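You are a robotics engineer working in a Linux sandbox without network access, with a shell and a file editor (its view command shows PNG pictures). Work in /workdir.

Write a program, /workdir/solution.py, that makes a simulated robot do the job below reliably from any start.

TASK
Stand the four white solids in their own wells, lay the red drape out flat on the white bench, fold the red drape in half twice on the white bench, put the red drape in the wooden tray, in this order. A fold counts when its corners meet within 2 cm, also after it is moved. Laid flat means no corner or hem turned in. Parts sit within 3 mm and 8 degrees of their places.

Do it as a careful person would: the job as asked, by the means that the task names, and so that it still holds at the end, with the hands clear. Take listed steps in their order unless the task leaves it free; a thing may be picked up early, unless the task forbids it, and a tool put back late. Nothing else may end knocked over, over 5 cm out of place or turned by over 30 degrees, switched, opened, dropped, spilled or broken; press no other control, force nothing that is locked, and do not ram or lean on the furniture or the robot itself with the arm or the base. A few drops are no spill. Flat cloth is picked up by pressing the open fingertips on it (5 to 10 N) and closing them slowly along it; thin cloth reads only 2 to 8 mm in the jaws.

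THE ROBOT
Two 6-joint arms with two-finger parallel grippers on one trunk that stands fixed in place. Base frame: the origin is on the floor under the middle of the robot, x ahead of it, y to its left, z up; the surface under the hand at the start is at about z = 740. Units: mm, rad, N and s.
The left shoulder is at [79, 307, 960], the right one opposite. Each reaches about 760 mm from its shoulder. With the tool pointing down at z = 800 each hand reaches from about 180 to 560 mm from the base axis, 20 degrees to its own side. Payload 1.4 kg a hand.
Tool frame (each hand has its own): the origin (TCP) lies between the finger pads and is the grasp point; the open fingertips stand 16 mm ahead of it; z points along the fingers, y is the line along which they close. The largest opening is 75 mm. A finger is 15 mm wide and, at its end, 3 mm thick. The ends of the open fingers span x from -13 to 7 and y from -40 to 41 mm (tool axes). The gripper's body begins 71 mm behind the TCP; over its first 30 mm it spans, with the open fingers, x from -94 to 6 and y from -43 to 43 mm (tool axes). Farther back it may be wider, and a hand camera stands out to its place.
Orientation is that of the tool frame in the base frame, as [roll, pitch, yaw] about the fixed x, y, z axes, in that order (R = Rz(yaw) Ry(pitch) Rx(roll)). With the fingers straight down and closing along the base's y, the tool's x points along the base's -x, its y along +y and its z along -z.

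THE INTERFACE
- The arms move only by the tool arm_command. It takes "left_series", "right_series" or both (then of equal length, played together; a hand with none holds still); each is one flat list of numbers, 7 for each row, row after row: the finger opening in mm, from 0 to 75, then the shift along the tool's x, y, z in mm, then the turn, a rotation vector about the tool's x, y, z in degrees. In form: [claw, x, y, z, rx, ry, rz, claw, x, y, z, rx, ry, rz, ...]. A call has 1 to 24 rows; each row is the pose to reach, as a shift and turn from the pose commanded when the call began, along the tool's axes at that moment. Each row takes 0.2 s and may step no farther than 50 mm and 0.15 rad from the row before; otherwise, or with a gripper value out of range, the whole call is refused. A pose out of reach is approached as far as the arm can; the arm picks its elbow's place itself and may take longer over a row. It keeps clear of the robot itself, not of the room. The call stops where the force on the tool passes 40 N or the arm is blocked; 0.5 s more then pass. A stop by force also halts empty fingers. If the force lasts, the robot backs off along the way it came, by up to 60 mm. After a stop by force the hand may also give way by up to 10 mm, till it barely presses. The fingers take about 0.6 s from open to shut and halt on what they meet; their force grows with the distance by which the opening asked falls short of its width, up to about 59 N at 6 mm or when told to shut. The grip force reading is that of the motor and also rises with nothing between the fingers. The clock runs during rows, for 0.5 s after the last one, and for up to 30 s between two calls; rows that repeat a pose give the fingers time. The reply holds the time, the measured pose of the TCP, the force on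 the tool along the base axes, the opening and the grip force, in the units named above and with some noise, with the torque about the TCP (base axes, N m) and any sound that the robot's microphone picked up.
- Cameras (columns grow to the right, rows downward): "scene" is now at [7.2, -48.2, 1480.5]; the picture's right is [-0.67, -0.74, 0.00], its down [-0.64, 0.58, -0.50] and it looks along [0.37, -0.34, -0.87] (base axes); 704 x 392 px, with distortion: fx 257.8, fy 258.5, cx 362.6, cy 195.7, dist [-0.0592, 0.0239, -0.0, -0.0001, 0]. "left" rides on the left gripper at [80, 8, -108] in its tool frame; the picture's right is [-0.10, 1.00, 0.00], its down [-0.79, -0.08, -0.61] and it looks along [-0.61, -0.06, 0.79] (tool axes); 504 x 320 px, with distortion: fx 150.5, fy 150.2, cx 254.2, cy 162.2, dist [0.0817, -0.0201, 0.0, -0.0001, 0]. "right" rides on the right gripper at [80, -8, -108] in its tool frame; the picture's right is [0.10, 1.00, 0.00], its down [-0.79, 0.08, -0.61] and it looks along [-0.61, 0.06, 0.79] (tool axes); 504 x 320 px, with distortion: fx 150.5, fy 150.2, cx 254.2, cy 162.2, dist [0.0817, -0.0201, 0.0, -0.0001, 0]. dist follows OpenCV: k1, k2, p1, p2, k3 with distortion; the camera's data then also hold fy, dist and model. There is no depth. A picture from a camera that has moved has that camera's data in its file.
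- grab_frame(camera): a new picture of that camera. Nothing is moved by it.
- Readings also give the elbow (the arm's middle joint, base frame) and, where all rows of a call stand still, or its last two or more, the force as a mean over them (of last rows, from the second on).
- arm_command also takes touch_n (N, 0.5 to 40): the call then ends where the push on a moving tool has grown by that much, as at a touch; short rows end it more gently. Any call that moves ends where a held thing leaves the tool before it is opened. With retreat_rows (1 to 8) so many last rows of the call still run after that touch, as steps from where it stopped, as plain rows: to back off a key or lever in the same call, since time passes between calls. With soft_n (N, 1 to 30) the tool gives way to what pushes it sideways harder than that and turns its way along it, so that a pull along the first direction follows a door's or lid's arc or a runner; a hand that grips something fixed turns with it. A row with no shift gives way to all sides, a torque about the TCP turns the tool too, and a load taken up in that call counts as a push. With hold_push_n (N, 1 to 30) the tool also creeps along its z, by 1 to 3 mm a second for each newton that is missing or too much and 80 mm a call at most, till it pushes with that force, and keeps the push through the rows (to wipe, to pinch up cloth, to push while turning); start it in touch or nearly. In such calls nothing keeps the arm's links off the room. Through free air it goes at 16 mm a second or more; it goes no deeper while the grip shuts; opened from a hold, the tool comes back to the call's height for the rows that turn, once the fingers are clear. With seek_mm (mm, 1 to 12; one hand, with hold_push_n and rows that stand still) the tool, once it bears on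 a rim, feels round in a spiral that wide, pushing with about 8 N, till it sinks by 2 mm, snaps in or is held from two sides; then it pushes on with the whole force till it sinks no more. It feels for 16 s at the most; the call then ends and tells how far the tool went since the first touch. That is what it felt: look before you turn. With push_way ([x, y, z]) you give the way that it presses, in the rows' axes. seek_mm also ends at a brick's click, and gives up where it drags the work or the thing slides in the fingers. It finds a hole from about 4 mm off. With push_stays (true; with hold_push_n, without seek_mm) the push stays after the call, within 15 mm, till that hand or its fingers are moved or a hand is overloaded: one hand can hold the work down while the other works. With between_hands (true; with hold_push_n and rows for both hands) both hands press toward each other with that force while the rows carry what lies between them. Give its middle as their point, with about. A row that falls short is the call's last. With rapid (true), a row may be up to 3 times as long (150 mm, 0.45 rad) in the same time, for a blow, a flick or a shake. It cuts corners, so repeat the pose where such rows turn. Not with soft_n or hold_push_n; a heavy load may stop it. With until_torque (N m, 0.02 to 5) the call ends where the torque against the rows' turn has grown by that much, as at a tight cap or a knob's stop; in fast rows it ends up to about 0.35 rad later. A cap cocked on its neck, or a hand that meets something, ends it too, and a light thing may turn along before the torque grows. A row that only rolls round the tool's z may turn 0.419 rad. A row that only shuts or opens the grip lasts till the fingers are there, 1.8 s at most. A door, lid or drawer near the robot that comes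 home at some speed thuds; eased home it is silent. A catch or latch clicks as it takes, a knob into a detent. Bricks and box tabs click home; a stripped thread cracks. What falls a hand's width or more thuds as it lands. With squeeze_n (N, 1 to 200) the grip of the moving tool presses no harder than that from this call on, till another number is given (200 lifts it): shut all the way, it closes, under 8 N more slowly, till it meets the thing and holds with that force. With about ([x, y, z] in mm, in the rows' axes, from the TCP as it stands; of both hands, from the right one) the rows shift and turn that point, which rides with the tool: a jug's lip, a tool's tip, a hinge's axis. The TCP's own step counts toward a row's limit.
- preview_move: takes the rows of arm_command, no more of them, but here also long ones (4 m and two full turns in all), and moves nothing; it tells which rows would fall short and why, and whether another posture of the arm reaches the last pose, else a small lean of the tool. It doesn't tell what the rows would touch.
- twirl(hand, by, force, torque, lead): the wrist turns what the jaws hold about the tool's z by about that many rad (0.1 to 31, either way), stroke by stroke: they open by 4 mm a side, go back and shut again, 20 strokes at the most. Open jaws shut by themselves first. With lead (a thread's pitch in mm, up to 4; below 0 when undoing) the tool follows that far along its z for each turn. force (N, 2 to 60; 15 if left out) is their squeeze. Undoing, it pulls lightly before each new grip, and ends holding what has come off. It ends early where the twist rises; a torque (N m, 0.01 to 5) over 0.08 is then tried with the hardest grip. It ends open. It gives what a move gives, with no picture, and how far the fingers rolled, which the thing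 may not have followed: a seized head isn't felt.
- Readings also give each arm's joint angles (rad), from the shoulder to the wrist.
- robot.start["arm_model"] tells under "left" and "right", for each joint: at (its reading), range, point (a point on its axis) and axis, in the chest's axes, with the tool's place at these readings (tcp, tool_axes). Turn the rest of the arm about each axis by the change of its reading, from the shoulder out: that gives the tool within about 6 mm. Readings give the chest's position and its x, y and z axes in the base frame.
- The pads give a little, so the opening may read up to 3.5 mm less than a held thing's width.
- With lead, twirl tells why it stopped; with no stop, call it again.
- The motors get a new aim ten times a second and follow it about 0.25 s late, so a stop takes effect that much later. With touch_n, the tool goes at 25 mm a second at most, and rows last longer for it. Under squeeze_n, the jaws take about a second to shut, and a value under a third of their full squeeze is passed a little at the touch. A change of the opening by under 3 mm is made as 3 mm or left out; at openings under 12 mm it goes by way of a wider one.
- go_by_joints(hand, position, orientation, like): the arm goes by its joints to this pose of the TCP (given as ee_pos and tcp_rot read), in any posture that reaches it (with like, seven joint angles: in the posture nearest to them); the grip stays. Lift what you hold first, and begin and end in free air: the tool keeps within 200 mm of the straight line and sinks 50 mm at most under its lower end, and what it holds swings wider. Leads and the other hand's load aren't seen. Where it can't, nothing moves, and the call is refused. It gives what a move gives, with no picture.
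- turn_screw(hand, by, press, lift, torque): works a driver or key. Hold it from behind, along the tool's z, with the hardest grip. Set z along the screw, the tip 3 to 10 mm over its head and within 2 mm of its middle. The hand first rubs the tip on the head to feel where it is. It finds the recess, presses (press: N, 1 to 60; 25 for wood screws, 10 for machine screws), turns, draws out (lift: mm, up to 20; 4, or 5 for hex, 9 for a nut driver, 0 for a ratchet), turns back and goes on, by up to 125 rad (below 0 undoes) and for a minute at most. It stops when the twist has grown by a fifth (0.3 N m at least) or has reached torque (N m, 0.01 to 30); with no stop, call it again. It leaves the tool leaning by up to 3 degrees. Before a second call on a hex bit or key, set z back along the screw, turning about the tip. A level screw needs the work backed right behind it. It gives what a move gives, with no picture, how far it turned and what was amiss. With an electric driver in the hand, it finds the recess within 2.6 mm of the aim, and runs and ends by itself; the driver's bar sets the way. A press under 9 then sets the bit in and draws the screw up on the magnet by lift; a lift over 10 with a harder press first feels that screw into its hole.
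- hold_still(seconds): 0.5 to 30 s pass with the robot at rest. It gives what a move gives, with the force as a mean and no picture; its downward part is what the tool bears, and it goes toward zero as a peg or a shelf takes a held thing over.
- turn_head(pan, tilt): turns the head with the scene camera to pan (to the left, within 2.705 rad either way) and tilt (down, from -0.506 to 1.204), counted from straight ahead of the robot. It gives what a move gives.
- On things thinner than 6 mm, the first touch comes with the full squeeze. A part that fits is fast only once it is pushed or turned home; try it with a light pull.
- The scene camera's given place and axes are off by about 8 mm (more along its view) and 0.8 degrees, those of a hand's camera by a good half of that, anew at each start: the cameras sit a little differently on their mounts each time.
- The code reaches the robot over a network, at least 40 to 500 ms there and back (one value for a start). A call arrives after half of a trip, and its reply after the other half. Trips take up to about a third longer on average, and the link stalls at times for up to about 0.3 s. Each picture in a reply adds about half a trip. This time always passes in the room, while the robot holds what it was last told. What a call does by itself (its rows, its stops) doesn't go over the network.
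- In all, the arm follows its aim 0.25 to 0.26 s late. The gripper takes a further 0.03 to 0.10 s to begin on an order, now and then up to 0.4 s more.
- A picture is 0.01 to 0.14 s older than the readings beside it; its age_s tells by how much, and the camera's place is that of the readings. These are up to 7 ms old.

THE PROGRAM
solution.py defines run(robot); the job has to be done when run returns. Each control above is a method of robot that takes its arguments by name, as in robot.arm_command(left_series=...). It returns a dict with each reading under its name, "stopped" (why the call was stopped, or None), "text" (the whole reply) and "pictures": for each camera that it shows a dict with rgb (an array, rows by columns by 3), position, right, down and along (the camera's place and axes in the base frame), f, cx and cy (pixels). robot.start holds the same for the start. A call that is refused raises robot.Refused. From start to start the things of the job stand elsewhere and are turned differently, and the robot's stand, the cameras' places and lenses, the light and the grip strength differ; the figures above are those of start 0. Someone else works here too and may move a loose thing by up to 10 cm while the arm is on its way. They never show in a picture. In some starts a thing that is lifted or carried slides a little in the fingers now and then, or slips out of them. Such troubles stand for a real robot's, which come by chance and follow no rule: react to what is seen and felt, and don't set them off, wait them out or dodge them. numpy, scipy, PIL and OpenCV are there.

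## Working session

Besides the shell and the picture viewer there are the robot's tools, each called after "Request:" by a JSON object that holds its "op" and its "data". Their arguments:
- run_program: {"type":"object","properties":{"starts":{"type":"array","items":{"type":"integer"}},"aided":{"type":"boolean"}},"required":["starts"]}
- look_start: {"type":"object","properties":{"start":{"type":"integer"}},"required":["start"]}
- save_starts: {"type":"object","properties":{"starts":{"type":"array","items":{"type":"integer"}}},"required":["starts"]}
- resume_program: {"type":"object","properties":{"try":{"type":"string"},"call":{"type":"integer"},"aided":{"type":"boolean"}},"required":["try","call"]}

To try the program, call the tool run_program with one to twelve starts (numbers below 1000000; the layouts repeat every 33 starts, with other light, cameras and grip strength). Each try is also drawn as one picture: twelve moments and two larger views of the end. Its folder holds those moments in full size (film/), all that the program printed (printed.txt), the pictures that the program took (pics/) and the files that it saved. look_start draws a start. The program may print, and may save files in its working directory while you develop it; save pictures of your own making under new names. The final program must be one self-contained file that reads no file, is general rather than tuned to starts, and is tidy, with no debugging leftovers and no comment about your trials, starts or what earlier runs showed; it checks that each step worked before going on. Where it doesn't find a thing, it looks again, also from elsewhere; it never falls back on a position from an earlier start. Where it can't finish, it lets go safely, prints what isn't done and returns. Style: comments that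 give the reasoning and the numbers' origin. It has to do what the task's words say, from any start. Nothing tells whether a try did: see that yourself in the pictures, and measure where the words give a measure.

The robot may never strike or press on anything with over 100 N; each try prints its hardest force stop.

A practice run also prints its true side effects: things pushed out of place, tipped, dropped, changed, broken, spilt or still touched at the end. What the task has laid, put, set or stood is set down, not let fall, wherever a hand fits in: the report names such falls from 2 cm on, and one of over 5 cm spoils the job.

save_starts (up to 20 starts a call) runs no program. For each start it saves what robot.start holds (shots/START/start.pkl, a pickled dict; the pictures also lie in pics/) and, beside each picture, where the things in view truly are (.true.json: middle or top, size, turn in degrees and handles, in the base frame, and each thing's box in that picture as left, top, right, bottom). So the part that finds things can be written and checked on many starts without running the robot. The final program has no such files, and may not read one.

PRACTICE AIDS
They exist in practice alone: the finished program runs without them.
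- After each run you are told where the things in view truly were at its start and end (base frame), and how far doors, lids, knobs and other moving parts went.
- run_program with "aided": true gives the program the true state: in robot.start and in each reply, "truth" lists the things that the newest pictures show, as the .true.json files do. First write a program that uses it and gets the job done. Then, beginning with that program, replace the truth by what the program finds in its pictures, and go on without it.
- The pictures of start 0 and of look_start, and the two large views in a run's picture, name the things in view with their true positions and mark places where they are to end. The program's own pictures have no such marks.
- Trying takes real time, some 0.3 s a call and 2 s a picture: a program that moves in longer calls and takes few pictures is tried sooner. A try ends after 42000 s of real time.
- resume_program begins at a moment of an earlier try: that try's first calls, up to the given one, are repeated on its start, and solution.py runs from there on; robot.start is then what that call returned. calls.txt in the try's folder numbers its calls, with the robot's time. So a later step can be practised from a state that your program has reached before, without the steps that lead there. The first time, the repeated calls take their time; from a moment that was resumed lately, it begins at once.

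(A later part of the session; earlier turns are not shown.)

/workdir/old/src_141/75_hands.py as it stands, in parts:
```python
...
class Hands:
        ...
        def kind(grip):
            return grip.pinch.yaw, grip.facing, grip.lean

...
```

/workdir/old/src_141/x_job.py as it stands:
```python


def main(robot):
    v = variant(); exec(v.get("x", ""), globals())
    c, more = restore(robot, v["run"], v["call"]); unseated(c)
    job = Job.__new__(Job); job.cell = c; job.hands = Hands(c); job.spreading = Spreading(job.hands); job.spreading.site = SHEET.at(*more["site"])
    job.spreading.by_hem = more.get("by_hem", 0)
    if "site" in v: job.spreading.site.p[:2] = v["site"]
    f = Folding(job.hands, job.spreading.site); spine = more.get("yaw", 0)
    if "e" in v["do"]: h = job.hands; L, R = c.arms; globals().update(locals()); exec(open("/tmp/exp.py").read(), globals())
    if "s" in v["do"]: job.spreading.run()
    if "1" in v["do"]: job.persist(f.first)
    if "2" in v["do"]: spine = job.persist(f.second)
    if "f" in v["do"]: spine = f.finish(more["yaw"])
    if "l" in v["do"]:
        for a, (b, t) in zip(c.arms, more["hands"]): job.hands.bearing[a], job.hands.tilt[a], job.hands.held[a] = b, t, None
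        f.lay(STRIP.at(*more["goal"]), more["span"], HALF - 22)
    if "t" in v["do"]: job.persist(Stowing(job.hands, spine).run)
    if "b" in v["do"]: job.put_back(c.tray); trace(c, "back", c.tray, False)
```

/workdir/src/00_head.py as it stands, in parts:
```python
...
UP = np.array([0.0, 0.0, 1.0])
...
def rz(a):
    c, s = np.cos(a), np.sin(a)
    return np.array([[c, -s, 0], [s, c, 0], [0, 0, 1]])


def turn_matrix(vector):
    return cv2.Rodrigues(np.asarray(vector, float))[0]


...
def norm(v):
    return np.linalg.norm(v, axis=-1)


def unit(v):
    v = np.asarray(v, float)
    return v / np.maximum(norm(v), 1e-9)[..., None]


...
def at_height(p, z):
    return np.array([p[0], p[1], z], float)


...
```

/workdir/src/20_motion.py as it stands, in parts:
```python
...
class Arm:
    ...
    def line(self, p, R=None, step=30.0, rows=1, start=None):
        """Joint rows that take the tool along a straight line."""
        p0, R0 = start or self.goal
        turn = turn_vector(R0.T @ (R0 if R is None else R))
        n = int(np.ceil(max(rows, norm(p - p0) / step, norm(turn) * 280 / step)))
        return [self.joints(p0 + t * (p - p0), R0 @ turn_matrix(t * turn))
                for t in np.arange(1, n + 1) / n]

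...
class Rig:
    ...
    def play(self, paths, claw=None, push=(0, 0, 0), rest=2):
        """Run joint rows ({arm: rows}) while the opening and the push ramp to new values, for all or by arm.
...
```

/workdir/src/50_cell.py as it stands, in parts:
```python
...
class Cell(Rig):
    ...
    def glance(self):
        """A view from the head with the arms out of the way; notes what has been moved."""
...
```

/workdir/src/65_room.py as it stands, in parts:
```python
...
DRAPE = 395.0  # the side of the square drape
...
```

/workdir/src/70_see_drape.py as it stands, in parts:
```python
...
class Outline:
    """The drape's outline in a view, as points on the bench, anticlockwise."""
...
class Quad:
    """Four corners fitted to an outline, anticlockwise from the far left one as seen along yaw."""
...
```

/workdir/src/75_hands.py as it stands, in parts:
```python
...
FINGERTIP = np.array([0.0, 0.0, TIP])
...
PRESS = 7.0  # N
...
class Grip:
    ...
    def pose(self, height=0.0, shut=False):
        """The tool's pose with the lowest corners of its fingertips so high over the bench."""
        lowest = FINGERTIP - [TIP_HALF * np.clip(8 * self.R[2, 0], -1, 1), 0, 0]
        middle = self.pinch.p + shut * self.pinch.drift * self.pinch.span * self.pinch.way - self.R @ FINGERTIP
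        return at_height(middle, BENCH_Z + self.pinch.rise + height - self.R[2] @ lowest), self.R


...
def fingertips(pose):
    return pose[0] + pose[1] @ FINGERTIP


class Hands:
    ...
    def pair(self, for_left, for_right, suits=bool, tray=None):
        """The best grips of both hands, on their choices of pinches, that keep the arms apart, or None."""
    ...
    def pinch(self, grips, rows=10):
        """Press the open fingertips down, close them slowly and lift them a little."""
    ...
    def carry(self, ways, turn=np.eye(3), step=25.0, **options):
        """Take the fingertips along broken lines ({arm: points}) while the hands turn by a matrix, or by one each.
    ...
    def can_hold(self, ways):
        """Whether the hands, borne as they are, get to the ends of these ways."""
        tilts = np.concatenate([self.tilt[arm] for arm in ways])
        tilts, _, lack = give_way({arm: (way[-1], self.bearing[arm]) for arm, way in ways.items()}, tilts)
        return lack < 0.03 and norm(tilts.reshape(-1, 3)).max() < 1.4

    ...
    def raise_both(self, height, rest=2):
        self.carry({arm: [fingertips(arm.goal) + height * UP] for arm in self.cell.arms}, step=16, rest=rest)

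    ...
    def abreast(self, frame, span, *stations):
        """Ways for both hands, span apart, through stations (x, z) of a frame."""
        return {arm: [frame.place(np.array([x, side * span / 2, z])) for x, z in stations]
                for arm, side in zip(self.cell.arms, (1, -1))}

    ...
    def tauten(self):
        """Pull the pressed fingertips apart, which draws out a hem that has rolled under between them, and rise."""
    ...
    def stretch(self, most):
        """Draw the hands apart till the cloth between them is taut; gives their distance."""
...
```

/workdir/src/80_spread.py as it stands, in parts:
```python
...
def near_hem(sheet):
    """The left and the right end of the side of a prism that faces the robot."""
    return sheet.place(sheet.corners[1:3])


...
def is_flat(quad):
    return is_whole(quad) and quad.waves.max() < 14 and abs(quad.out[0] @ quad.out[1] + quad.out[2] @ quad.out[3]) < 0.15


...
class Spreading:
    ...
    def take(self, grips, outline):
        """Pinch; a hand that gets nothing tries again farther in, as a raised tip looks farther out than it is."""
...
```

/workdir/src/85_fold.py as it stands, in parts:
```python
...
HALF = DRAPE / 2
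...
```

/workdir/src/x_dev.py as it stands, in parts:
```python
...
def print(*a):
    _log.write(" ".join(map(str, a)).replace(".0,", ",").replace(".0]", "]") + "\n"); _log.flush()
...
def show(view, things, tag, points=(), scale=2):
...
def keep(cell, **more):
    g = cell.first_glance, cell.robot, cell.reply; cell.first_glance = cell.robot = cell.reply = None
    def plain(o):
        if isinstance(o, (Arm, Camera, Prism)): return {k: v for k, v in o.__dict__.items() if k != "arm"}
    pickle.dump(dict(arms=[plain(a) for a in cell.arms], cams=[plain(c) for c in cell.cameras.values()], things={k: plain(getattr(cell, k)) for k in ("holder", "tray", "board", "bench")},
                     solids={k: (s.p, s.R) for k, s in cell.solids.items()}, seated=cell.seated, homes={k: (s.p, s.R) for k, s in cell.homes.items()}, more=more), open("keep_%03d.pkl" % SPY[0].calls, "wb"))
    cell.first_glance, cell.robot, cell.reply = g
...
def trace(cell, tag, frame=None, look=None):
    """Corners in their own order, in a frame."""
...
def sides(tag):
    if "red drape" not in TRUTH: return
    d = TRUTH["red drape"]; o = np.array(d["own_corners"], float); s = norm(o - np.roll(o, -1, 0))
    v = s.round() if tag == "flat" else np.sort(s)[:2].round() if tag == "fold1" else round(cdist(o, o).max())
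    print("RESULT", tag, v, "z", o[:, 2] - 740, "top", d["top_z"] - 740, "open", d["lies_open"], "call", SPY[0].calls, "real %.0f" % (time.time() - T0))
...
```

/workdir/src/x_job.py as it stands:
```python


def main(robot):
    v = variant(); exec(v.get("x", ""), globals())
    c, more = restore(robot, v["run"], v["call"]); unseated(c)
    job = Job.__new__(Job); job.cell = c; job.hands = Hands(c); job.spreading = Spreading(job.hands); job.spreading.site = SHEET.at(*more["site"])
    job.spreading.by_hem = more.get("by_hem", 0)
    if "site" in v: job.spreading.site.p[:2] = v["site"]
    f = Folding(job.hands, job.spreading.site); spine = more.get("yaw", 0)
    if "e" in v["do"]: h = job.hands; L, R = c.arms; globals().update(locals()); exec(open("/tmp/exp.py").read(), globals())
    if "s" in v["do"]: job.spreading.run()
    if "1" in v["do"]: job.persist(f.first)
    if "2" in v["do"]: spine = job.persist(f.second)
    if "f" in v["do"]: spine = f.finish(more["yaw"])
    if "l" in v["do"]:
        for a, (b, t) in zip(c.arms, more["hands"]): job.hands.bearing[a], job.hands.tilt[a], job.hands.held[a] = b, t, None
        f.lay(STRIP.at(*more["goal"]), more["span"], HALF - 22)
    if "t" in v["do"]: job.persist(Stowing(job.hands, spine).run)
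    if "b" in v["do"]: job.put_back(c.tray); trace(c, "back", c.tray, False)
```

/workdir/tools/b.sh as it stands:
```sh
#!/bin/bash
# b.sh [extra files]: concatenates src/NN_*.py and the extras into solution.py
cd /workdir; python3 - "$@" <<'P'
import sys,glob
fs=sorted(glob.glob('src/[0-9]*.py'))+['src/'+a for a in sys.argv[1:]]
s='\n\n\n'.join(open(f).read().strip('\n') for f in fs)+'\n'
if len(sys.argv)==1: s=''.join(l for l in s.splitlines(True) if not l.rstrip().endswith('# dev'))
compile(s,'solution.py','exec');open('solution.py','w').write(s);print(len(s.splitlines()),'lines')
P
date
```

Request:
{"op": "run_program", "data": {"starts": [0,1,2,3,4,6,8,9,11,12], "aided": true}}

```text
start 0: the program ran to its end; ended at 341 s after 134 calls; force stops 0; side effects: drape tray was pushed out of place; picture: runs/145_start0/film.png
truly, at the start (base frame, mm): wooden holder middle [661.0, -84.0, 752.0], turned -14.0 degrees; white cube middle [446.0, 107.0, 770.0], turned -65.0 degrees; white cylinder middle [517.0, 72.0, 783.0], turned -159.0 degrees; white six-sided prism middle [587.0, 165.0, 779.0], turned -21.0 degrees; white ball middle [507.0, 202.0, 774.0], turned -136.0 degrees; red drape middle [317.0, -185.0, 758.0], its own corners [[366.0, -192.0, 741.0], [332.0, -60.0, 741.0], [288.0, -206.0, 748.0], [332.0, -317.0, 741.0]], 23% lying open; white bench top [450.0, -252.0, 740.0], turned 45.0 degrees; parts board middle [504.0, 144.0, 747.0], turned -136.0 degrees; wooden tray middle [86.0, -474.0, 754.0], turned -145.0 degrees
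truly, at the end (base frame, mm): wooden holder middle [685.0, -6.0, 752.0], turned -15.0 degrees; white cube middle [446.0, 107.0, 770.0], turned -65.0 degrees; white cylinder middle [517.0, 72.0, 783.0], turned -159.0 degrees; white six-sided prism middle [587.0, 165.0, 779.0], turned -21.0 degrees; white ball middle [507.0, 202.0, 774.0], turned -136.0 degrees; red drape middle [512.0, -314.0, 749.0], its own corners [[543.0, -70.0, 741.0], [334.0, -289.0, 741.0], [505.0, -420.0, 755.0], [421.0, -396.0, 741.0]], 36% lying open; white bench top [450.0, -252.0, 740.0], turned 45.0 degrees; wooden tray middle [-15.0, -435.0, 754.0], turned -136.0 degrees

start 1: the program ran to its end; ended at 219 s after 100 calls; force stops 0; side effects: none; picture: runs/145_start1/film.png
truly, at the start (base frame, mm): wooden holder middle [511.0, 524.0, 752.0], turned 50.0 degrees; white cube middle [234.0, 455.0, 770.0], turned -93.0 degrees; white cylinder middle [388.0, 456.0, 764.0], turned -86.0 degrees; white six-sided prism middle [321.0, 588.0, 776.0], turned -102.0 degrees; white ball middle [238.0, 539.0, 774.0], turned -93.0 degrees; red drape middle [443.0, 166.0, 758.0], its own corners [[483.0, 195.0, 740.0], [377.0, 268.0, 745.0], [440.0, 133.0, 741.0], [558.0, 116.0, 741.0]], 23% lying open; drape tray top [326.0, -211.0, 745.0], turned -95.0 degrees; parts board middle [276.0, 494.0, 747.0], turned -93.0 degrees; wooden tray middle [326.0, -211.0, 754.0], turned -95.0 degrees
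truly, at the end (base frame, mm): wooden holder middle [511.0, 524.0, 752.0], turned 50.0 degrees; white cube middle [234.0, 455.0, 770.0], turned -93.0 degrees; white cylinder middle [388.0, 456.0, 764.0], turned -86.0 degrees; white six-sided prism middle [321.0, 588.0, 776.0], turned -102.0 degrees; white ball middle [238.0, 539.0, 774.0], turned -93.0 degrees; red drape middle [542.0, 141.0, 750.0], its own corners [[504.0, 305.0, 741.0], [437.0, 311.0, 744.0], [410.0, -8.0, 741.0], [560.0, -48.0, 750.0]], 48% lying open; white bench top [496.0, 190.0, 740.0], turned 90.0 degrees; drape tray top [329.0, -225.0, 745.0], turned -95.0 degrees; parts board middle [276.0, 494.0, 747.0], turned -93.0 degrees

start 2: the program ran to its end; ended at 229 s after 110 calls; force stops 0; side effects: drape tray was pushed out of place; picture: runs/145_start2/film.png
truly, at the start (base frame, mm): wooden holder middle [477.0, 643.0, 752.0], turned 172.0 degrees; white cube middle [232.0, 491.0, 770.0], turned -103.0 degrees; white cylinder middle [347.0, 537.0, 780.0], turned -168.0 degrees; white six-sided prism middle [307.0, 627.0, 776.0], turned 104.0 degrees; white ball middle [220.0, 584.0, 774.0], turned -98.0 degrees; red drape middle [452.0, 211.0, 764.0], its own corners [[482.0, 237.0, 741.0], [381.0, 309.0, 741.0], [442.0, 174.0, 742.0], [541.0, 133.0, 741.0]], 22% lying open; white bench top [496.0, 240.0, 740.0], turned 90.0 degrees; drape tray top [363.0, -4.0, 745.0], turned -81.0 degrees; wooden tray middle [363.0, -4.0, 754.0], turned -81.0 degrees; parts board middle [254.0, 537.0, 747.0], turned -98.0 degrees
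truly, at the end (base frame, mm): wooden holder middle [477.0, 643.0, 752.0], turned 172.0 degrees; white cube middle [232.0, 491.0, 770.0], turned -103.0 degrees; white cylinder middle [347.0, 537.0, 780.0], turned -168.0 degrees; white six-sided prism middle [307.0, 627.0, 776.0], turned 104.0 degrees; white ball middle [220.0, 584.0, 774.0], turned -98.0 degrees; red drape middle [511.0, 185.0, 748.0], its own corners [[299.0, 313.0, 741.0], [679.0, 355.0, 741.0], [564.0, 43.0, 743.0], [410.0, -5.0, 752.0]], 65% lying open; white bench top [496.0, 240.0, 740.0], turned 90.0 degrees; drape tray top [347.0, -189.0, 745.0], turned -81.0 degrees; parts board middle [254.0, 537.0, 747.0], turned -98.0 degrees

start 3: the program ran to its end; ended at 236 s after 105 calls; force stops 0; side effects: none; picture: runs/145_start3/film.png
truly, at the start (base frame, mm): wooden holder middle [518.0, 488.0, 752.0], turned 123.0 degrees; white cube middle [228.0, 381.0, 770.0], turned -77.0 degrees; white cylinder middle [336.0, 376.0, 783.0], turned 109.0 degrees; white six-sided prism middle [278.0, 503.0, 779.0], turned -68.0 degrees; white ball middle [209.0, 463.0, 774.0], turned -77.0 degrees; red drape middle [380.0, 122.0, 759.0], its own corners [[412.0, 154.0, 741.0], [303.0, 226.0, 741.0], [370.0, 54.0, 741.0], [491.0, 42.0, 741.0]], 25% lying open; white bench top [496.0, 140.0, 740.0], turned 90.0 degrees; drape tray top [343.0, -281.0, 745.0], turned -92.0 degrees; parts board middle [257.0, 431.0, 747.0], turned -77.0 degrees; wooden tray middle [343.0, -281.0, 754.0], turned -92.0 degrees
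truly, at the end (base frame, mm): wooden holder middle [518.0, 488.0, 752.0], turned 123.0 degrees; white cube middle [228.0, 381.0, 770.0], turned -77.0 degrees; white cylinder middle [336.0, 376.0, 783.0], turned 109.0 degrees; white six-sided prism middle [278.0, 503.0, 779.0], turned -68.0 degrees; white ball middle [209.0, 463.0, 774.0], turned -77.0 degrees; red drape middle [365.0, 139.0, 742.0], its own corners [[200.0, 319.0, 741.0], [528.0, 349.0, 741.0], [574.0, -28.0, 741.0], [195.0, -62.0, 741.0]], 86% lying open; white bench top [496.0, 140.0, 740.0], turned 90.0 degrees; drape tray top [343.0, -281.0, 745.0], turned -92.0 degrees; parts board middle [257.0, 431.0, 747.0], turned -77.0 degrees

start 4: the program ran to its end; ended at 309 s after 146 calls; force stops 0; side effects: none; picture: runs/145_start4/film.png
truly, at the start (base frame, mm): wooden holder middle [675.0, -124.0, 752.0], turned -144.0 degrees; white cube middle [500.0, 125.0, 770.0], turned -140.0 degrees; white cylinder middle [552.0, 65.0, 783.0], turned -140.0 degrees; white six-sided prism middle [616.0, 119.0, 779.0], turned -140.0 degrees; white ball middle [564.0, 180.0, 774.0], turned -140.0 degrees; red drape middle [442.0, -210.0, 760.0], its own corners [[471.0, -201.0, 743.0], [428.0, -83.0, 741.0], [404.0, -267.0, 741.0], [458.0, -322.0, 741.0]], 24% lying open; white bench top [485.0, -287.0, 740.0], turned 45.0 degrees; wooden tray middle [97.0, -487.0, 754.0], turned -133.0 degrees
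truly, at the end (base frame, mm): wooden holder middle [756.0, -104.0, 752.0], turned -138.0 degrees; white cube middle [500.0, 125.0, 770.0], turned -140.0 degrees; white cylinder middle [552.0, 65.0, 783.0], turned -140.0 degrees; white six-sided prism middle [616.0, 119.0, 779.0], turned -140.0 degrees; white ball middle [564.0, 180.0, 774.0], turned -140.0 degrees; red drape middle [532.0, -276.0, 748.0], its own corners [[379.0, -108.0, 741.0], [547.0, -89.0, 742.0], [564.0, -441.0, 741.0], [463.0, -487.0, 754.0]], 49% lying open; white bench top [485.0, -287.0, 740.0], turned 45.0 degrees; drape tray top [65.0, -510.0, 745.0], turned -133.0 degrees; wooden tray middle [65.0, -510.0, 754.0], turned -133.0 degrees

start 6: the program ran to its end; ended at 278 s after 118 calls; force stops 0; side effects: drape tray was pushed out of place; picture: runs/145_start6/film.png
truly, at the start (base frame, mm): wooden holder middle [494.0, 431.0, 752.0], turned -25.0 degrees; white cube middle [221.0, 424.0, 770.0], turned -101.0 degrees; white cylinder middle [289.0, 375.0, 783.0], turned 150.0 degrees; white six-sided prism middle [345.0, 509.0, 779.0], turned 170.0 degrees; white ball middle [238.0, 506.0, 774.0], turned -101.0 degrees; red drape middle [393.0, 151.0, 759.0], its own corners [[430.0, 183.0, 740.0], [327.0, 264.0, 741.0], [404.0, 106.0, 741.0], [517.0, 75.0, 741.0]], 22% lying open; white bench top [496.0, 140.0, 740.0], turned 90.0 degrees; drape tray top [375.0, -179.0, 745.0], turned -82.0 degrees; parts board middle [269.0, 457.0, 747.0], turned -101.0 degrees; wooden tray middle [375.0, -179.0, 754.0], turned -82.0 degrees
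truly, at the end (base frame, mm): wooden holder middle [494.0, 431.0, 752.0], turned -25.0 degrees; white cube middle [221.0, 424.0, 770.0], turned -101.0 degrees; white cylinder middle [289.0, 375.0, 783.0], turned 150.0 degrees; white six-sided prism middle [345.0, 509.0, 779.0], turned 170.0 degrees; white ball middle [238.0, 506.0, 774.0], turned -101.0 degrees; red drape middle [520.0, 63.0, 747.0], its own corners [[607.0, 279.0, 741.0], [353.0, 235.0, 741.0], [389.0, -148.0, 741.0], [575.0, -93.0, 741.0]], 63% lying open; white bench top [496.0, 140.0, 740.0], turned 90.0 degrees; drape tray top [379.0, -315.0, 745.0], turned -82.0 degrees; parts board middle [269.0, 457.0, 747.0], turned -101.0 degrees

start 8: the program ran to its end; ended at 252 s after 111 calls; force stops 0; side effects: drape tray was pushed out of place; picture: runs/145_start8/film.png
truly, at the start (base frame, mm): wooden holder middle [496.0, 481.0, 752.0], turned 59.0 degrees; white cube middle [223.0, 565.0, 770.0], turned -101.0 degrees; white cylinder middle [326.0, 507.0, 783.0], turned 50.0 degrees; white six-sided prism middle [317.0, 632.0, 779.0], turned -101.0 degrees; white ball middle [239.0, 647.0, 774.0], turned -101.0 degrees; red drape middle [423.0, 198.0, 763.0], its own corners [[479.0, 216.0, 741.0], [354.0, 290.0, 741.0], [411.0, 169.0, 741.0], [533.0, 114.0, 745.0]], 20% lying open; drape tray top [358.0, -39.0, 745.0], turned -81.0 degrees; wooden tray middle [358.0, -39.0, 754.0], turned -81.0 degrees; parts board middle [270.0, 598.0, 747.0], turned -101.0 degrees
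truly, at the end (base frame, mm): wooden holder middle [496.0, 481.0, 752.0], turned 59.0 degrees; white cube middle [223.0, 565.0, 770.0], turned -101.0 degrees; white cylinder middle [326.0, 507.0, 783.0], turned 50.0 degrees; white six-sided prism middle [317.0, 632.0, 779.0], turned -101.0 degrees; white ball middle [239.0, 647.0, 774.0], turned -101.0 degrees; red drape middle [524.0, 155.0, 747.0], its own corners [[572.0, -57.0, 741.0], [593.0, 313.0, 741.0], [467.0, 249.0, 741.0], [311.0, 39.0, 743.0]], 54% lying open; white bench top [496.0, 240.0, 740.0], turned 90.0 degrees; drape tray top [359.0, -247.0, 745.0], turned -89.0 degrees; parts board middle [270.0, 598.0, 747.0], turned -101.0 degrees

start 9: the program ran to its end; ended at 265 s after 114 calls; force stops 0; side effects: drape tray was pushed out of place; picture: runs/145_start9/film.png
truly, at the start (base frame, mm): wooden holder middle [477.0, 417.0, 752.0], turned -177.0 degrees; white cube middle [301.0, 442.0, 770.0], turned -180.0 degrees; white cylinder middle [270.0, 332.0, 764.0], turned 174.0 degrees; white six-sided prism middle [282.0, 503.0, 779.0], turned -89.0 degrees; white ball middle [202.0, 502.0, 774.0], turned -89.0 degrees; red drape middle [388.0, 149.0, 761.0], its own corners [[428.0, 183.0, 741.0], [303.0, 241.0, 741.0], [376.0, 89.0, 741.0], [492.0, 74.0, 741.0]], 22% lying open; white bench top [496.0, 140.0, 740.0], turned 90.0 degrees; drape tray top [376.0, -105.0, 745.0], turned -85.0 degrees; wooden tray middle [376.0, -105.0, 754.0], turned -85.0 degrees; parts board middle [242.0, 460.0, 747.0], turned -89.0 degrees
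truly, at the end (base frame, mm): wooden holder middle [477.0, 417.0, 752.0], turned -177.0 degrees; white cube middle [301.0, 442.0, 770.0], turned -180.0 degrees; white cylinder middle [270.0, 332.0, 764.0], turned 174.0 degrees; white six-sided prism middle [282.0, 503.0, 779.0], turned -89.0 degrees; white ball middle [202.0, 502.0, 774.0], turned -89.0 degrees; red drape middle [469.0, 58.0, 745.0], its own corners [[563.0, 243.0, 742.0], [322.0, 257.0, 741.0], [261.0, -80.0, 741.0], [520.0, -42.0, 758.0]], 71% lying open; white bench top [496.0, 140.0, 740.0], turned 90.0 degrees; drape tray top [375.0, -291.0, 745.0], turned -89.0 degrees; parts board middle [242.0, 460.0, 747.0], turned -89.0 degrees

start 11: the program ran to its end; ended at 240 s after 101 calls; force stops 0; side effects: none; picture: runs/145_start11/film.png
truly, at the start (base frame, mm): wooden holder middle [488.0, 548.0, 752.0], turned -85.0 degrees; white cube middle [242.0, 462.0, 768.0], turned -160.0 degrees; white cylinder middle [314.0, 492.0, 783.0], turned -144.0 degrees; white six-sided prism middle [353.0, 572.0, 776.0], turned 12.0 degrees; white ball middle [222.0, 594.0, 774.0], turned -88.0 degrees; red drape middle [423.0, 275.0, 759.0], its own corners [[461.0, 298.0, 740.0], [354.0, 370.0, 741.0], [413.0, 244.0, 743.0], [533.0, 193.0, 741.0]], 21% lying open; white bench top [496.0, 240.0, 740.0], turned 90.0 degrees; drape tray top [355.0, -187.0, 745.0], turned -96.0 degrees; parts board middle [263.0, 554.0, 747.0], turned -88.0 degrees; wooden tray middle [355.0, -187.0, 754.0], turned -96.0 degrees
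truly, at the end (base frame, mm): wooden holder middle [488.0, 548.0, 752.0], turned -85.0 degrees; white cube middle [243.0, 466.0, 769.0], turned -160.0 degrees; white cylinder middle [314.0, 493.0, 783.0], turned -145.0 degrees; white six-sided prism middle [353.0, 572.0, 776.0], turned 12.0 degrees; white ball middle [222.0, 595.0, 774.0], turned -88.0 degrees; red drape middle [424.0, 218.0, 742.0], its own corners [[228.0, 408.0, 741.0], [607.0, 412.0, 741.0], [617.0, 35.0, 741.0], [230.0, 36.0, 741.0]], 93% lying open; white bench top [496.0, 240.0, 740.0], turned 90.0 degrees; drape tray top [355.0, -187.0, 745.0], turned -96.0 degrees; parts board middle [263.0, 554.0, 747.0], turned -88.0 degrees

start 12: the program ran to its end; ended at 256 s after 108 calls; force stops 0; side effects: drape tray was pushed out of place; picture: runs/145_start12/film.png
truly, at the start (base frame, mm): wooden holder middle [694.0, -7.0, 752.0], turned -88.0 degrees; white cube middle [471.0, 70.0, 770.0], turned 42.0 degrees; white cylinder middle [548.0, 86.0, 783.0], turned 43.0 degrees; white six-sided prism middle [617.0, 148.0, 776.0], turned 62.0 degrees; white ball middle [525.0, 169.0, 774.0], turned -136.0 degrees; red drape middle [408.0, -255.0, 760.0], its own corners [[449.0, -245.0, 741.0], [424.0, -126.0, 741.0], [361.0, -336.0, 741.0], [458.0, -386.0, 741.0]], 25% lying open; white bench top [485.0, -287.0, 740.0], turned 45.0 degrees; wooden tray middle [138.0, -466.0, 754.0], turned -143.0 degrees; parts board middle [523.0, 111.0, 747.0], turned -136.0 degrees
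truly, at the end (base frame, mm): wooden holder middle [694.0, -7.0, 752.0], turned -88.0 degrees; white cube middle [471.0, 70.0, 770.0], turned 42.0 degrees; white cylinder middle [548.0, 86.0, 783.0], turned 43.0 degrees; white six-sided prism middle [617.0, 148.0, 776.0], turned 62.0 degrees; white ball middle [525.0, 169.0, 774.0], turned -136.0 degrees; red drape middle [481.0, -294.0, 743.0], its own corners [[521.0, -77.0, 747.0], [267.0, -156.0, 741.0], [372.0, -524.0, 741.0], [642.0, -445.0, 744.0]], 77% lying open; white bench top [485.0, -287.0, 740.0], turned 45.0 degrees; drape tray top [68.0, -461.0, 745.0], turned -143.0 degrees; wooden tray middle [68.0, -461.0, 754.0], turned -143.0 degrees
```

```bash
cd /workdir; grep -H "^real" runs/145_*/log.txt; grep -H "tauten" runs/145_*/log.txt; python3 tools/seq.py 250 145 0 1 2 3 4 >/dev/null; cp v/a.png v/b.png; python3 tools/seq.py 250 145 6 8 9 11 12 > /dev/null; python3 -c "
import cv2,numpy as np
cv2.imwrite('v/a.png',np.hstack([cv2.imread('v/b.png'),cv2.imread('v/a.png')]))"
```

```text
runs/145_start0/log.txt:real 581 cpu 40
runs/145_start1/log.txt:real 379 cpu 14
runs/145_start11/log.txt:real 475 cpu 12
runs/145_start12/log.txt:real 400 cpu 16
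runs/145_start2/log.txt:real 372 cpu 13
runs/145_start3/log.txt:real 434 cpu 12
runs/145_start4/log.txt:real 486 cpu 14
runs/145_start6/log.txt:real 462 cpu 15
runs/145_start8/log.txt:real 459 cpu 16
runs/145_start9/log.txt:real 415 cpu 15
runs/145_start11/log.txt:   tauten 26 (array([-9.5, -0.1, -0.8]), array([-3.5, -6.7, 16.1])) (array([ 5.8, 15.1,  2.5]), array([ 2.7, 10.6,  4.4]))
runs/145_start3/log.txt:   tauten 45 (array([-8.6,  2.6,  1.1]), array([ 2.4, -3.3,  5.7])) (array([-6.7, -6.6, -3. ]), array([0.4, 4.5, 3.3]))
```

View /workdir/v/a.png

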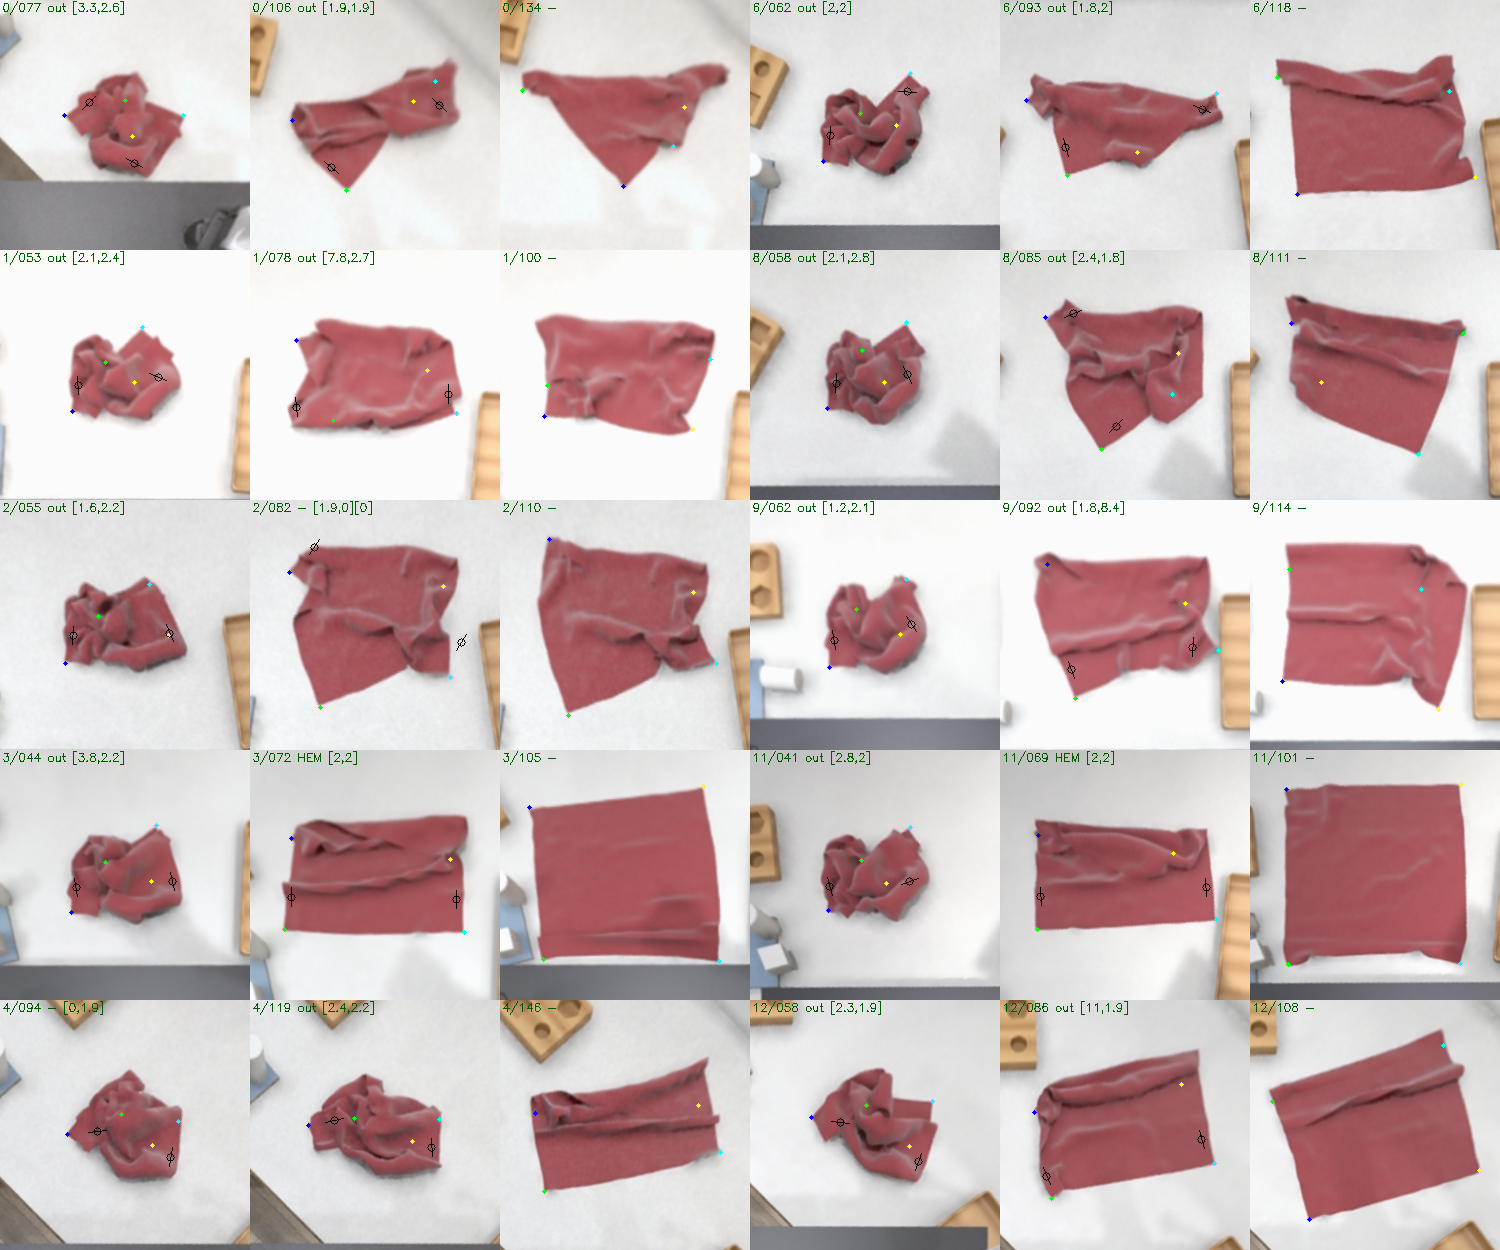

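```bash
cd /workdir; grep -h "RESULT flat" runs/*/log.txt | cut -c1-60; ls runs/145_start11 runs/145_start3 | grep keep; sed -n '/call 69/,$p' runs/145_start11/log.txt | cut -c1-220; cat /tmp/exp.py
```

```text
RESULT flat [384. 391. 389. 390.] z [1. 3. 1. 8.] top 10.0 o
RESULT flat [246. 376. 289. 381.] z [1. 1. 7. 4.] top 27.0 o
RESULT flat [312. 388. 390. 394.] z [1. 1. 1. 1.] top 23.0 o
RESULT flat [314. 389. 389. 397.] z [1. 1. 1. 1.] top 25.0 o
RESULT flat [307. 370. 370. 386.] z [1. 1. 1. 1.] top 25.0 o
RESULT flat [336. 393. 377. 394.] z [1. 1. 1. 1.] top 25.0 o
RESULT flat [389. 388. 396. 396.] z [1. 1. 1. 1.] top 8.0 op
RESULT flat [363. 388. 369. 385.] z [1. 1. 1. 1.] top 16.0 o
RESULT flat [362. 388. 370. 383.] z [1. 1. 1. 1.] top 16.0 o
RESULT flat [382. 391. 332. 387.] z [1. 1. 1. 1.] top 26.0 o
RESULT flat [381. 392. 323. 388.] z [1. 1. 1. 1.] top 26.0 o
RESULT flat [392. 395. 391. 381.] z [1. 1. 2. 3.] top 7.0 op
RESULT flat [387. 379. 386. 389.] z [1. 1. 9. 1.] top 9.0 op
keep_039.pkl
keep_041.pkl
keep_069.pkl
keep_085.pkl
keep_101.pkl
keep_042.pkl
keep_044.pkl
keep_072.pkl
keep_089.pkl
keep_105.pkl
DRAPE spread [[405, 350, 741], [606, 348, 751], [568, 55, 745], [425, -38, 741]] open 0.51 top 776.0 call 69 real 266
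   offset [ 1.8 -1.5]
   offset [4.  2.6]
   agreement 0.99 left [475.  342.2] [93.  0.] 0.40 Pleat
   agreement 0.98 right [494.2 -15.1] [93. 20.] 0.38 Pleat
   touch [-1.2  0.6  0.4] [1.4 1.4 6.1]
   pressed left [-1.8  1.  -1.7] [2.5 0.7 6.3]
   pressed right [0.8 0.3 3.8] [ 4.1  3.4 10.6]
   shut left [-9.1  1.7 -1.5] [-6.9  0.5 10.5]
   shut right [-7.9  2.1  4.4] [-10.2  -4.1  10.3]
   widths [2, 2] call 80
   lack 0.01 [  9. -33.   2.  19. -30.  -2.]
   lack 0.00 [  8. -34.   2.  18. -29.  -2.]
   lack 0.00 [  7. -34.   2.  19. -27.  -2.]
   stretch 408 379
   run up 290
   lack 0.01 [  8. -74.   6.  33. -68.  -5.]
T hang x 286,314,332,300 y 192,208,-161,-184 z 333,51,28,330 top 374 tip 291,185,364 w2.0 tip 289,-185,362 w2.0 
T set x 49,399,428,75 y 184,213,-163,-204 z 4,1,1,1 top 20 tip 72,185,0 w1.8 tip 90,-186,5 w1.8 
   glide 0 | lag -15.0 z -0.3 tilt 0.4 told 3.0 F 5.4 7.7 w 2 | lag 2.6 z 4.8 tilt -0.4 told -1.0 F 4.5 10.4 w 2
T glide x 40,388,421,66 y 184,217,-160,-203 z 4,1,1,1 top 20 tip 63,185,0 w1.8 tip 81,-186,5 w1.8 
   glide 22 | lag -15.2 z -0.5 tilt -0.4 told 2.4 F 5.1 7.9 w 22 | lag -0.7 z 2.7 tilt -0.7 told -0.8 F 5.3 8.9 w 22
T glide x 15,385,415,39 y 184,214,-164,-202 z 1,1,1,1 top 15 tip 50,187,-1 w22.2 tip 64,-188,3 w22.0 
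   glide 46 | lag -16.5 z -0.4 tilt -0.3 told 2.7 F 6.3 8.2 w 45 | lag 0.2 z 2.8 tilt -0.1 told -0.3 F 5.8 9.1 w 46
T glide x -13,373,408,27 y 181,217,-157,-197 z 1,1,1,0 top 15 tip 35,186,0 w45.2 tip 51,-189,3 w46.2 
   glide 68 | lag -18.3 z -0.2 tilt -0.4 told 2.8 F 5.5 9.7 w 68 | lag 2.2 z 2.1 tilt 0.5 told -0.3 F 5.2 8.8 w 68
T glide x -38,344,399,27 y 177,232,-140,-196 z 3,1,1,1 top 15 tip 20,184,0 w67.5 tip 40,-188,2 w68.2 
   tauten 26 (array([-9.5, -0.1, -0.8]), array([-3.5, -6.7, 16.1])) (array([ 5.8, 15.1,  2.5]), array([ 2.7, 10.6,  4.4]))
   refind holder 0.84 vs truth [-3.6  5.2  2.4] tilt 0/0
   refind tray 0.91 vs truth [0.  0.7 3.3] tilt 0/0
   quad [424.6 224.1] len [366.3 396.8 381.3 379.1] blunt [ 3.6  4.1 11.5  4.6] waves [ 3.9 20.3  5.9  9.8] area 0.925
DRAPE spread [[228, 408, 741], [607, 412, 741], [617, 35, 741], [230, 36, 741]] open 0.93 top 756.0 call 101 real 475
Giving this up: the drape would not lie flat.
Traceback (most recent call last):
  File "solution.py", line 3060, in run
    part()
    ~~~~^^
  File "solution.py", line 3037, in work
    self.drape()
    ~~~~~~~~~~^^
  File "solution.py", line 3015, in drape
    self.spreading.run()
    ~~~~~~~~~~~~~~~~~~^^
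  File "solution.py", line 2592, in run
    raise Failed("the drape would not lie flat")
<run_path>.Failed: the drape would not lie flat

Not done: lay the drape out flat; fold the drape twice; put the drape in the tray.
DONE 1 calls 101
real 475 cpu 12
sp = job.spreading; site = sp.site
if "held" in more:
    for a, (pinch, yaw, lean, b, t, *_) in zip(c.arms, more["held"]): h.held[a], h.bearing[a], h.tilt[a] = Grip(a, Pleat(*pinch), yaw, lean), b, t
    h.set_down(sp.landing(), more["span"], v.get("station", (PLEATED_HANG - 27, PLEATED_HANG - 20)))
    quad = Quad(Outline(c.glance()), site.yaw); show(quad.outline.view, [], "spread"); sides("flat"); keep(c, site=(site.p, site.R))
for _ in range(v.get("again", 0)):
    quad = Quad(Outline(c.glance()), site.yaw); grips = h.hem_pair(quad.corners[1:3], sp.landing()); sp.take(grips, quad.outline); sp.lay(sp.turn(*quad.corners[1:3]), True)
    quad = Quad(Outline(c.glance()), site.yaw); show(quad.outline.view, [], "spread"); sides("flat"); keep(c, site=(site.p, site.R))
    if not is_flat(quad): break
```

```bash
cd /workdir && sed -n '/call 72/,$p' runs/145_start3/log.txt | cut -c1-220; cat tools/mont.py; cat tools/tipview.py
```

```text
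DRAPE spread [[382, 323, 741], [579, 309, 741], [534, -35, 763], [377, -65, 741]] open 0.57 top 778.0 call 72 real 234
   offset [-0.6 -0.6]
   offset [ 2.4 -1.9]
   agreement 1.00 left [452.4 309.2] [89.  0.] 0.40 Pleat
   agreement 0.99 right [447.7 -47.7] [89.  0.] 0.42 Pleat
   touch [-3.5 -0.3  1.3] [3. 0. 0.]
   pressed left [-4.1  0.4 -0.4] [2.6 0.6 6.4]
   pressed right [ 1.8  0.6 -3.2] [1.7 3.1 5.8]
   shut left [-9.3  1.8 -0.9] [-6.7  0.6 10.5]
   shut right [-9.4  1.3 -3.7] [-9.2 -4.   7.2]
   widths [2, 2] call 84
   lack 0.00 [ -0. -28.   0.  20. -32.   3.]
   lack 0.00 [ -0. -28.   0.  20. -31.   2.]
   lack 0.00 [  0. -28.   1.  18. -31.   2.]
   stretch 405 373
   run up 230
   lack 0.00 [ -0. -51.   4.  21. -58.   5.]
T hang x 239,232,237,230 y 191,181,-194,-193 z 327,40,40,323 top 373 tip 228,184,360 w2.0 tip 231,-185,359 w2.0 
T set x 47,374,388,55 y 196,192,-189,-199 z 6,1,1,1 top 27 tip 73,191,3 w1.8 tip 85,-183,-2 w2.0 
   glide 0 | lag -9.3 z 3.4 tilt 0.9 told 2.5 F 5.2 12.2 w 2 | lag -0.7 z -2.2 tilt -0.1 told 0.1 F 5.2 6.1 w 2
T glide x 41,370,380,47 y 196,190,-191,-200 z 4,1,1,1 top 27 tip 69,189,3 w1.8 tip 77,-184,-2 w2.0 
   glide 22 | lag -3.6 z 3.5 tilt 0.8 told 1.5 F 4.8 10.3 w 22 | lag -2.2 z -2.0 tilt -0.6 told 0.1 F 5.4 5.1 w 22
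T glide x 24,356,374,23 y 195,196,-184,-198 z 1,1,1,1 top 24 tip 61,190,3 w21.7 tip 63,-184,-2 w21.8 
   glide 46 | lag -4.4 z 3.4 tilt -0.4 told 0.5 F 5.2 9.6 w 45 | lag -3.5 z -1.9 tilt -0.3 told 0.5 F 5.3 5.4 w 46
T glide x -3,327,368,8 y 194,212,-166,-200 z 1,1,1,1 top 19 tip 47,189,3 w45.2 tip 47,-183,-2 w45.9 
   glide 68 | lag -9.1 z 3.3 tilt -1.1 told 0.7 F 6.3 11.2 w 68 | lag -3.5 z -1.7 tilt -0.3 told 0.6 F 4.9 5.6 w 68
T glide x -32,296,360,4 y 191,229,-146,-200 z 1,1,1,0 top 18 tip 29,187,3 w67.7 tip 35,-183,-2 w67.5 
   tauten 45 (array([-8.6,  2.6,  1.1]), array([ 2.4, -3.3,  5.7])) (array([-6.7, -6.6, -3. ]), array([0.4, 4.5, 3.3]))
   refind holder 0.88 vs truth [-2.   3.7  2.2] tilt 0/0
   refind tray 0.90 vs truth [-0.3  0.4  2.6] tilt 0/0
   quad [374.3 146.1] len [321.4 386.9 370.9 372.7] blunt [-0.3  2.9  1.3  0.1] waves [ 3.8  7.3 14.3  1.8] area 0.853
DRAPE spread [[200, 319, 741], [528, 349, 741], [574, -28, 741], [195, -62, 741]] open 0.86 top 760.0 call 105 real 434
Giving this up: the drape would not lie flat.
Traceback (most recent call last):
  File "solution.py", line 3060, in run
    part()
    ~~~~^^
  File "solution.py", line 3037, in work
    self.drape()
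    ~~~~~~~~~~^^
  File "solution.py", line 3015, in drape
    self.spreading.run()
    ~~~~~~~~~~~~~~~~~~^^
  File "solution.py", line 2592, in run
    raise Failed("the drape would not lie flat")
<run_path>.Failed: the drape would not lie flat

Not done: lay the drape out flat; fold the drape twice; put the drape in the tray.
DONE 1 calls 105
real 434 cpu 12
#!/usr/bin/env python3
"""mont.py out cols scale files... : a labelled montage"""
import sys,cv2,numpy as np,os
def mont(ims,cols,scale=1.0,labels=None):
    out=[]
    H=max(i.shape[0] for i in ims);W=max(i.shape[1] for i in ims)
    for k,im in enumerate(ims):
        if im.ndim==2: im=cv2.cvtColor(im,cv2.COLOR_GRAY2BGR)
        c=np.zeros((H,W,3),np.uint8);c[:im.shape[0],:im.shape[1]]=im
        if scale!=1: c=cv2.resize(c,None,fx=scale,fy=scale,interpolation=cv2.INTER_CUBIC if scale>1 else cv2.INTER_AREA)
        if labels: cv2.putText(c,labels[k],(4,14),0,0.45,(0,0,0),3);cv2.putText(c,labels[k],(4,14),0,0.45,(0,255,0),1)
        out.append(c)
    while len(out)%cols: out.append(np.zeros_like(out[0]))
    return np.vstack([np.hstack(out[i:i+cols]) for i in range(0,len(out),cols)])
if __name__=='__main__':
    fs=sys.argv[4:]
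    cv2.imwrite(sys.argv[1],mont([cv2.imread(f) for f in fs],int(sys.argv[2]),float(sys.argv[3]),[f.replace('runs/','').replace('pics/','')[-34:] for f in fs]))
"""tipview.py cols px half files: the camera's own view, cropped round the first shown point"""
import sys
exec(open('/workdir/tools/lib.py').read())
cols,px,half=map(int,sys.argv[1:4]); ims=[]
for f in sys.argv[4:]:
    v,_,P,T=load_dbg(f[:-4]+'.pkl')
    c=v.project(np.reshape(P[0],(-1,3)))[0]; k=px/(2*half)
    im=cv2.warpAffine(np.uint8(np.clip(v.colour[...,::-1],0,1.1)**.6*235),np.array([[k,0,px/2-k*c[0]],[0,k,px/2-k*c[1]]]),(px,px),flags=cv2.INTER_CUBIC)
    cv2.putText(im,f[5:8]+f.split('dbg')[1][:-4],(3,12),0,.4,(0,160,0)); ims.append(im)
ims+=[np.zeros_like(ims[0])]*(-len(ims)%cols)
cv2.imwrite('/workdir/v/a.png',np.vstack([np.hstack(ims[i:i+cols]) for i in range(0,len(ims),cols)]))
```

```bash
cd /workdir
cat > /tmp/exp.py <<'EOF'
sp = job.spreading; site = sp.site
ANG, SPAN, M, NAT = np.radians(v.get("ang", 45)), v.get("span", 48), v.get("m", 16), v.get("nat", 1)
class Diag(Pleat): span = SPAN
class Toe(Pleat): span, tipped, drift = 40.0, 0.12, 0.0
def diag(ends, kind, span=None):
    along = unit(ends[1] - ends[0]); inward = np.cross(UP, along); out = []
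    for end, way in ((ends[0], along), (ends[1], -along)):
        d = np.cos(ANG) * inward + np.sin(ANG) * way
        out.append([kind(end + M * (way + inward) + (span or kind.span) * d, d, span=span)])
    return out
def look(tag):
    show(c.look(), [], tag + "S"); show(c.look(L), [], tag + "L"); trace(c, tag + "R", site, R)
for _ in range(v.get("again", 1)):
    quad = Quad(Outline(c.glance()), site.yaw); ends = quad.corners[1:3]
    goals = near_hem(site)
    landings = {(arm, g.facing) for arm, p in zip(c.arms, diag(goals, Toe)) for g in h.grips(arm, p)}
    grips = h.pair(*diag(ends, Diag), lambda g: (g.arm, g.facing) in landings)
    sp.take(grips, quad.outline)
    turn = sp.turn(*ends); ax, ay = site.R.T[:2]
    span = norm(fingertips(L.pose) - fingertips(R.pose))
    h.raise_both(120, rest=0)
    nat = {a: turn_matrix(-s * NAT * ANG * ax) @ rz(s * NAT * ANG) for a, s in zip(c.arms, (1, -1))}
    hang = DRAPE - 40
    h.carry(h.abreast(site, span, (40, hang + 45)), {a: nat[a] @ rz(turn) for a in c.arms}, step=35)
    span = h.stretch(560)
    for x in range(330, 200, -20):
        if h.can_hold(h.abreast(site, span, (x, hang + 15))): break
    print("run up", x)
    h.carry(h.abreast(site, span, (x, hang + 15)), rest=4)
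    look("hang")
    toes = h.pair(*diag(goals, Toe), lambda g: g.facing == h.held[g.arm].facing)
    x0 = -HALF + M + SPAN * np.cos(ANG) + 10
    h.carry(h.abreast(site, span, (x0 + 60, 48)), {g.arm: g.R @ h.bearing[g.arm].T for g in toes}, step=20, rest=0)
    h.carry(h.abreast(site, span, (x0 + 28, 18), (x0 + 5, 8)), step=10, rest=0)
    starts = h.abreast(site, span - 8, (x0, 0))
    c.play({g.arm: g.arm.line(at_height(starts[g.arm][0] - g.R @ FINGERTIP, g.pose()[0][2] - 2), g.R, rows=3) for g in toes}, push=-PRESS * UP)
    look("set")
    c.play({g.arm: g.arm.line(g.pose()[0] + 2.4 * UP, g.R, rows=10) for g in toes}, claw=Toe.span,
           push={g.arm: -PRESS * UP - 2.5 * g.pinch.way for g in toes})
    look("open")
    h.held = {}; h.tauten()
    quad = Quad(Outline(c.glance()), site.yaw); show(quad.outline.view, [], "spread"); sides("flat"); keep(c, site=(site.p, site.R))
    if not is_flat(quad): break
EOF
echo 'run="145_start11",call=69,do="e",again=2' > /tmp/variants; tools/b.sh x_dev.py x_job.py
```

```text
3189 lines
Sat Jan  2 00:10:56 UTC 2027
```

Request:
{"op": "resume_program", "data": {"try": "145_start11", "call": 69, "aided": true}}

```text
start 11: the program ran to its end; ended at 333 s after 84 calls; force stops 0; side effects: none; picture: runs/146_start11/film.png
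truly, at the start (base frame, mm): wooden holder middle [488.0, 548.0, 752.0], turned -85.0 degrees; white cube middle [242.0, 462.0, 768.0], turned -160.0 degrees; white cylinder middle [314.0, 492.0, 783.0], turned -144.0 degrees; white six-sided prism middle [353.0, 572.0, 776.0], turned 12.0 degrees; white ball middle [222.0, 594.0, 774.0], turned -88.0 degrees; red drape middle [423.0, 275.0, 759.0], its own corners [[461.0, 298.0, 740.0], [354.0, 370.0, 741.0], [413.0, 244.0, 743.0], [533.0, 193.0, 741.0]], 21% lying open; white bench top [496.0, 240.0, 740.0], turned 90.0 degrees; drape tray top [355.0, -187.0, 745.0], turned -96.0 degrees; parts board middle [263.0, 554.0, 747.0], turned -88.0 degrees; wooden tray middle [355.0, -187.0, 754.0], turned -96.0 degrees
truly, at the end (base frame, mm): wooden holder middle [488.0, 548.0, 752.0], turned -85.0 degrees; white cube middle [242.0, 462.0, 768.0], turned -160.0 degrees; white cylinder middle [314.0, 492.0, 783.0], turned -144.0 degrees; white six-sided prism middle [353.0, 572.0, 776.0], turned 12.0 degrees; white ball middle [222.0, 594.0, 774.0], turned -88.0 degrees; red drape middle [421.0, 191.0, 741.0], its own corners [[245.0, 334.0, 741.0], [612.0, 391.0, 741.0], [616.0, 11.0, 746.0], [228.0, -12.0, 741.0]], 96% lying open; white bench top [496.0, 240.0, 740.0], turned 90.0 degrees; drape tray top [355.0, -187.0, 745.0], turned -96.0 degrees; parts board middle [263.0, 554.0, 747.0], turned -88.0 degrees
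```

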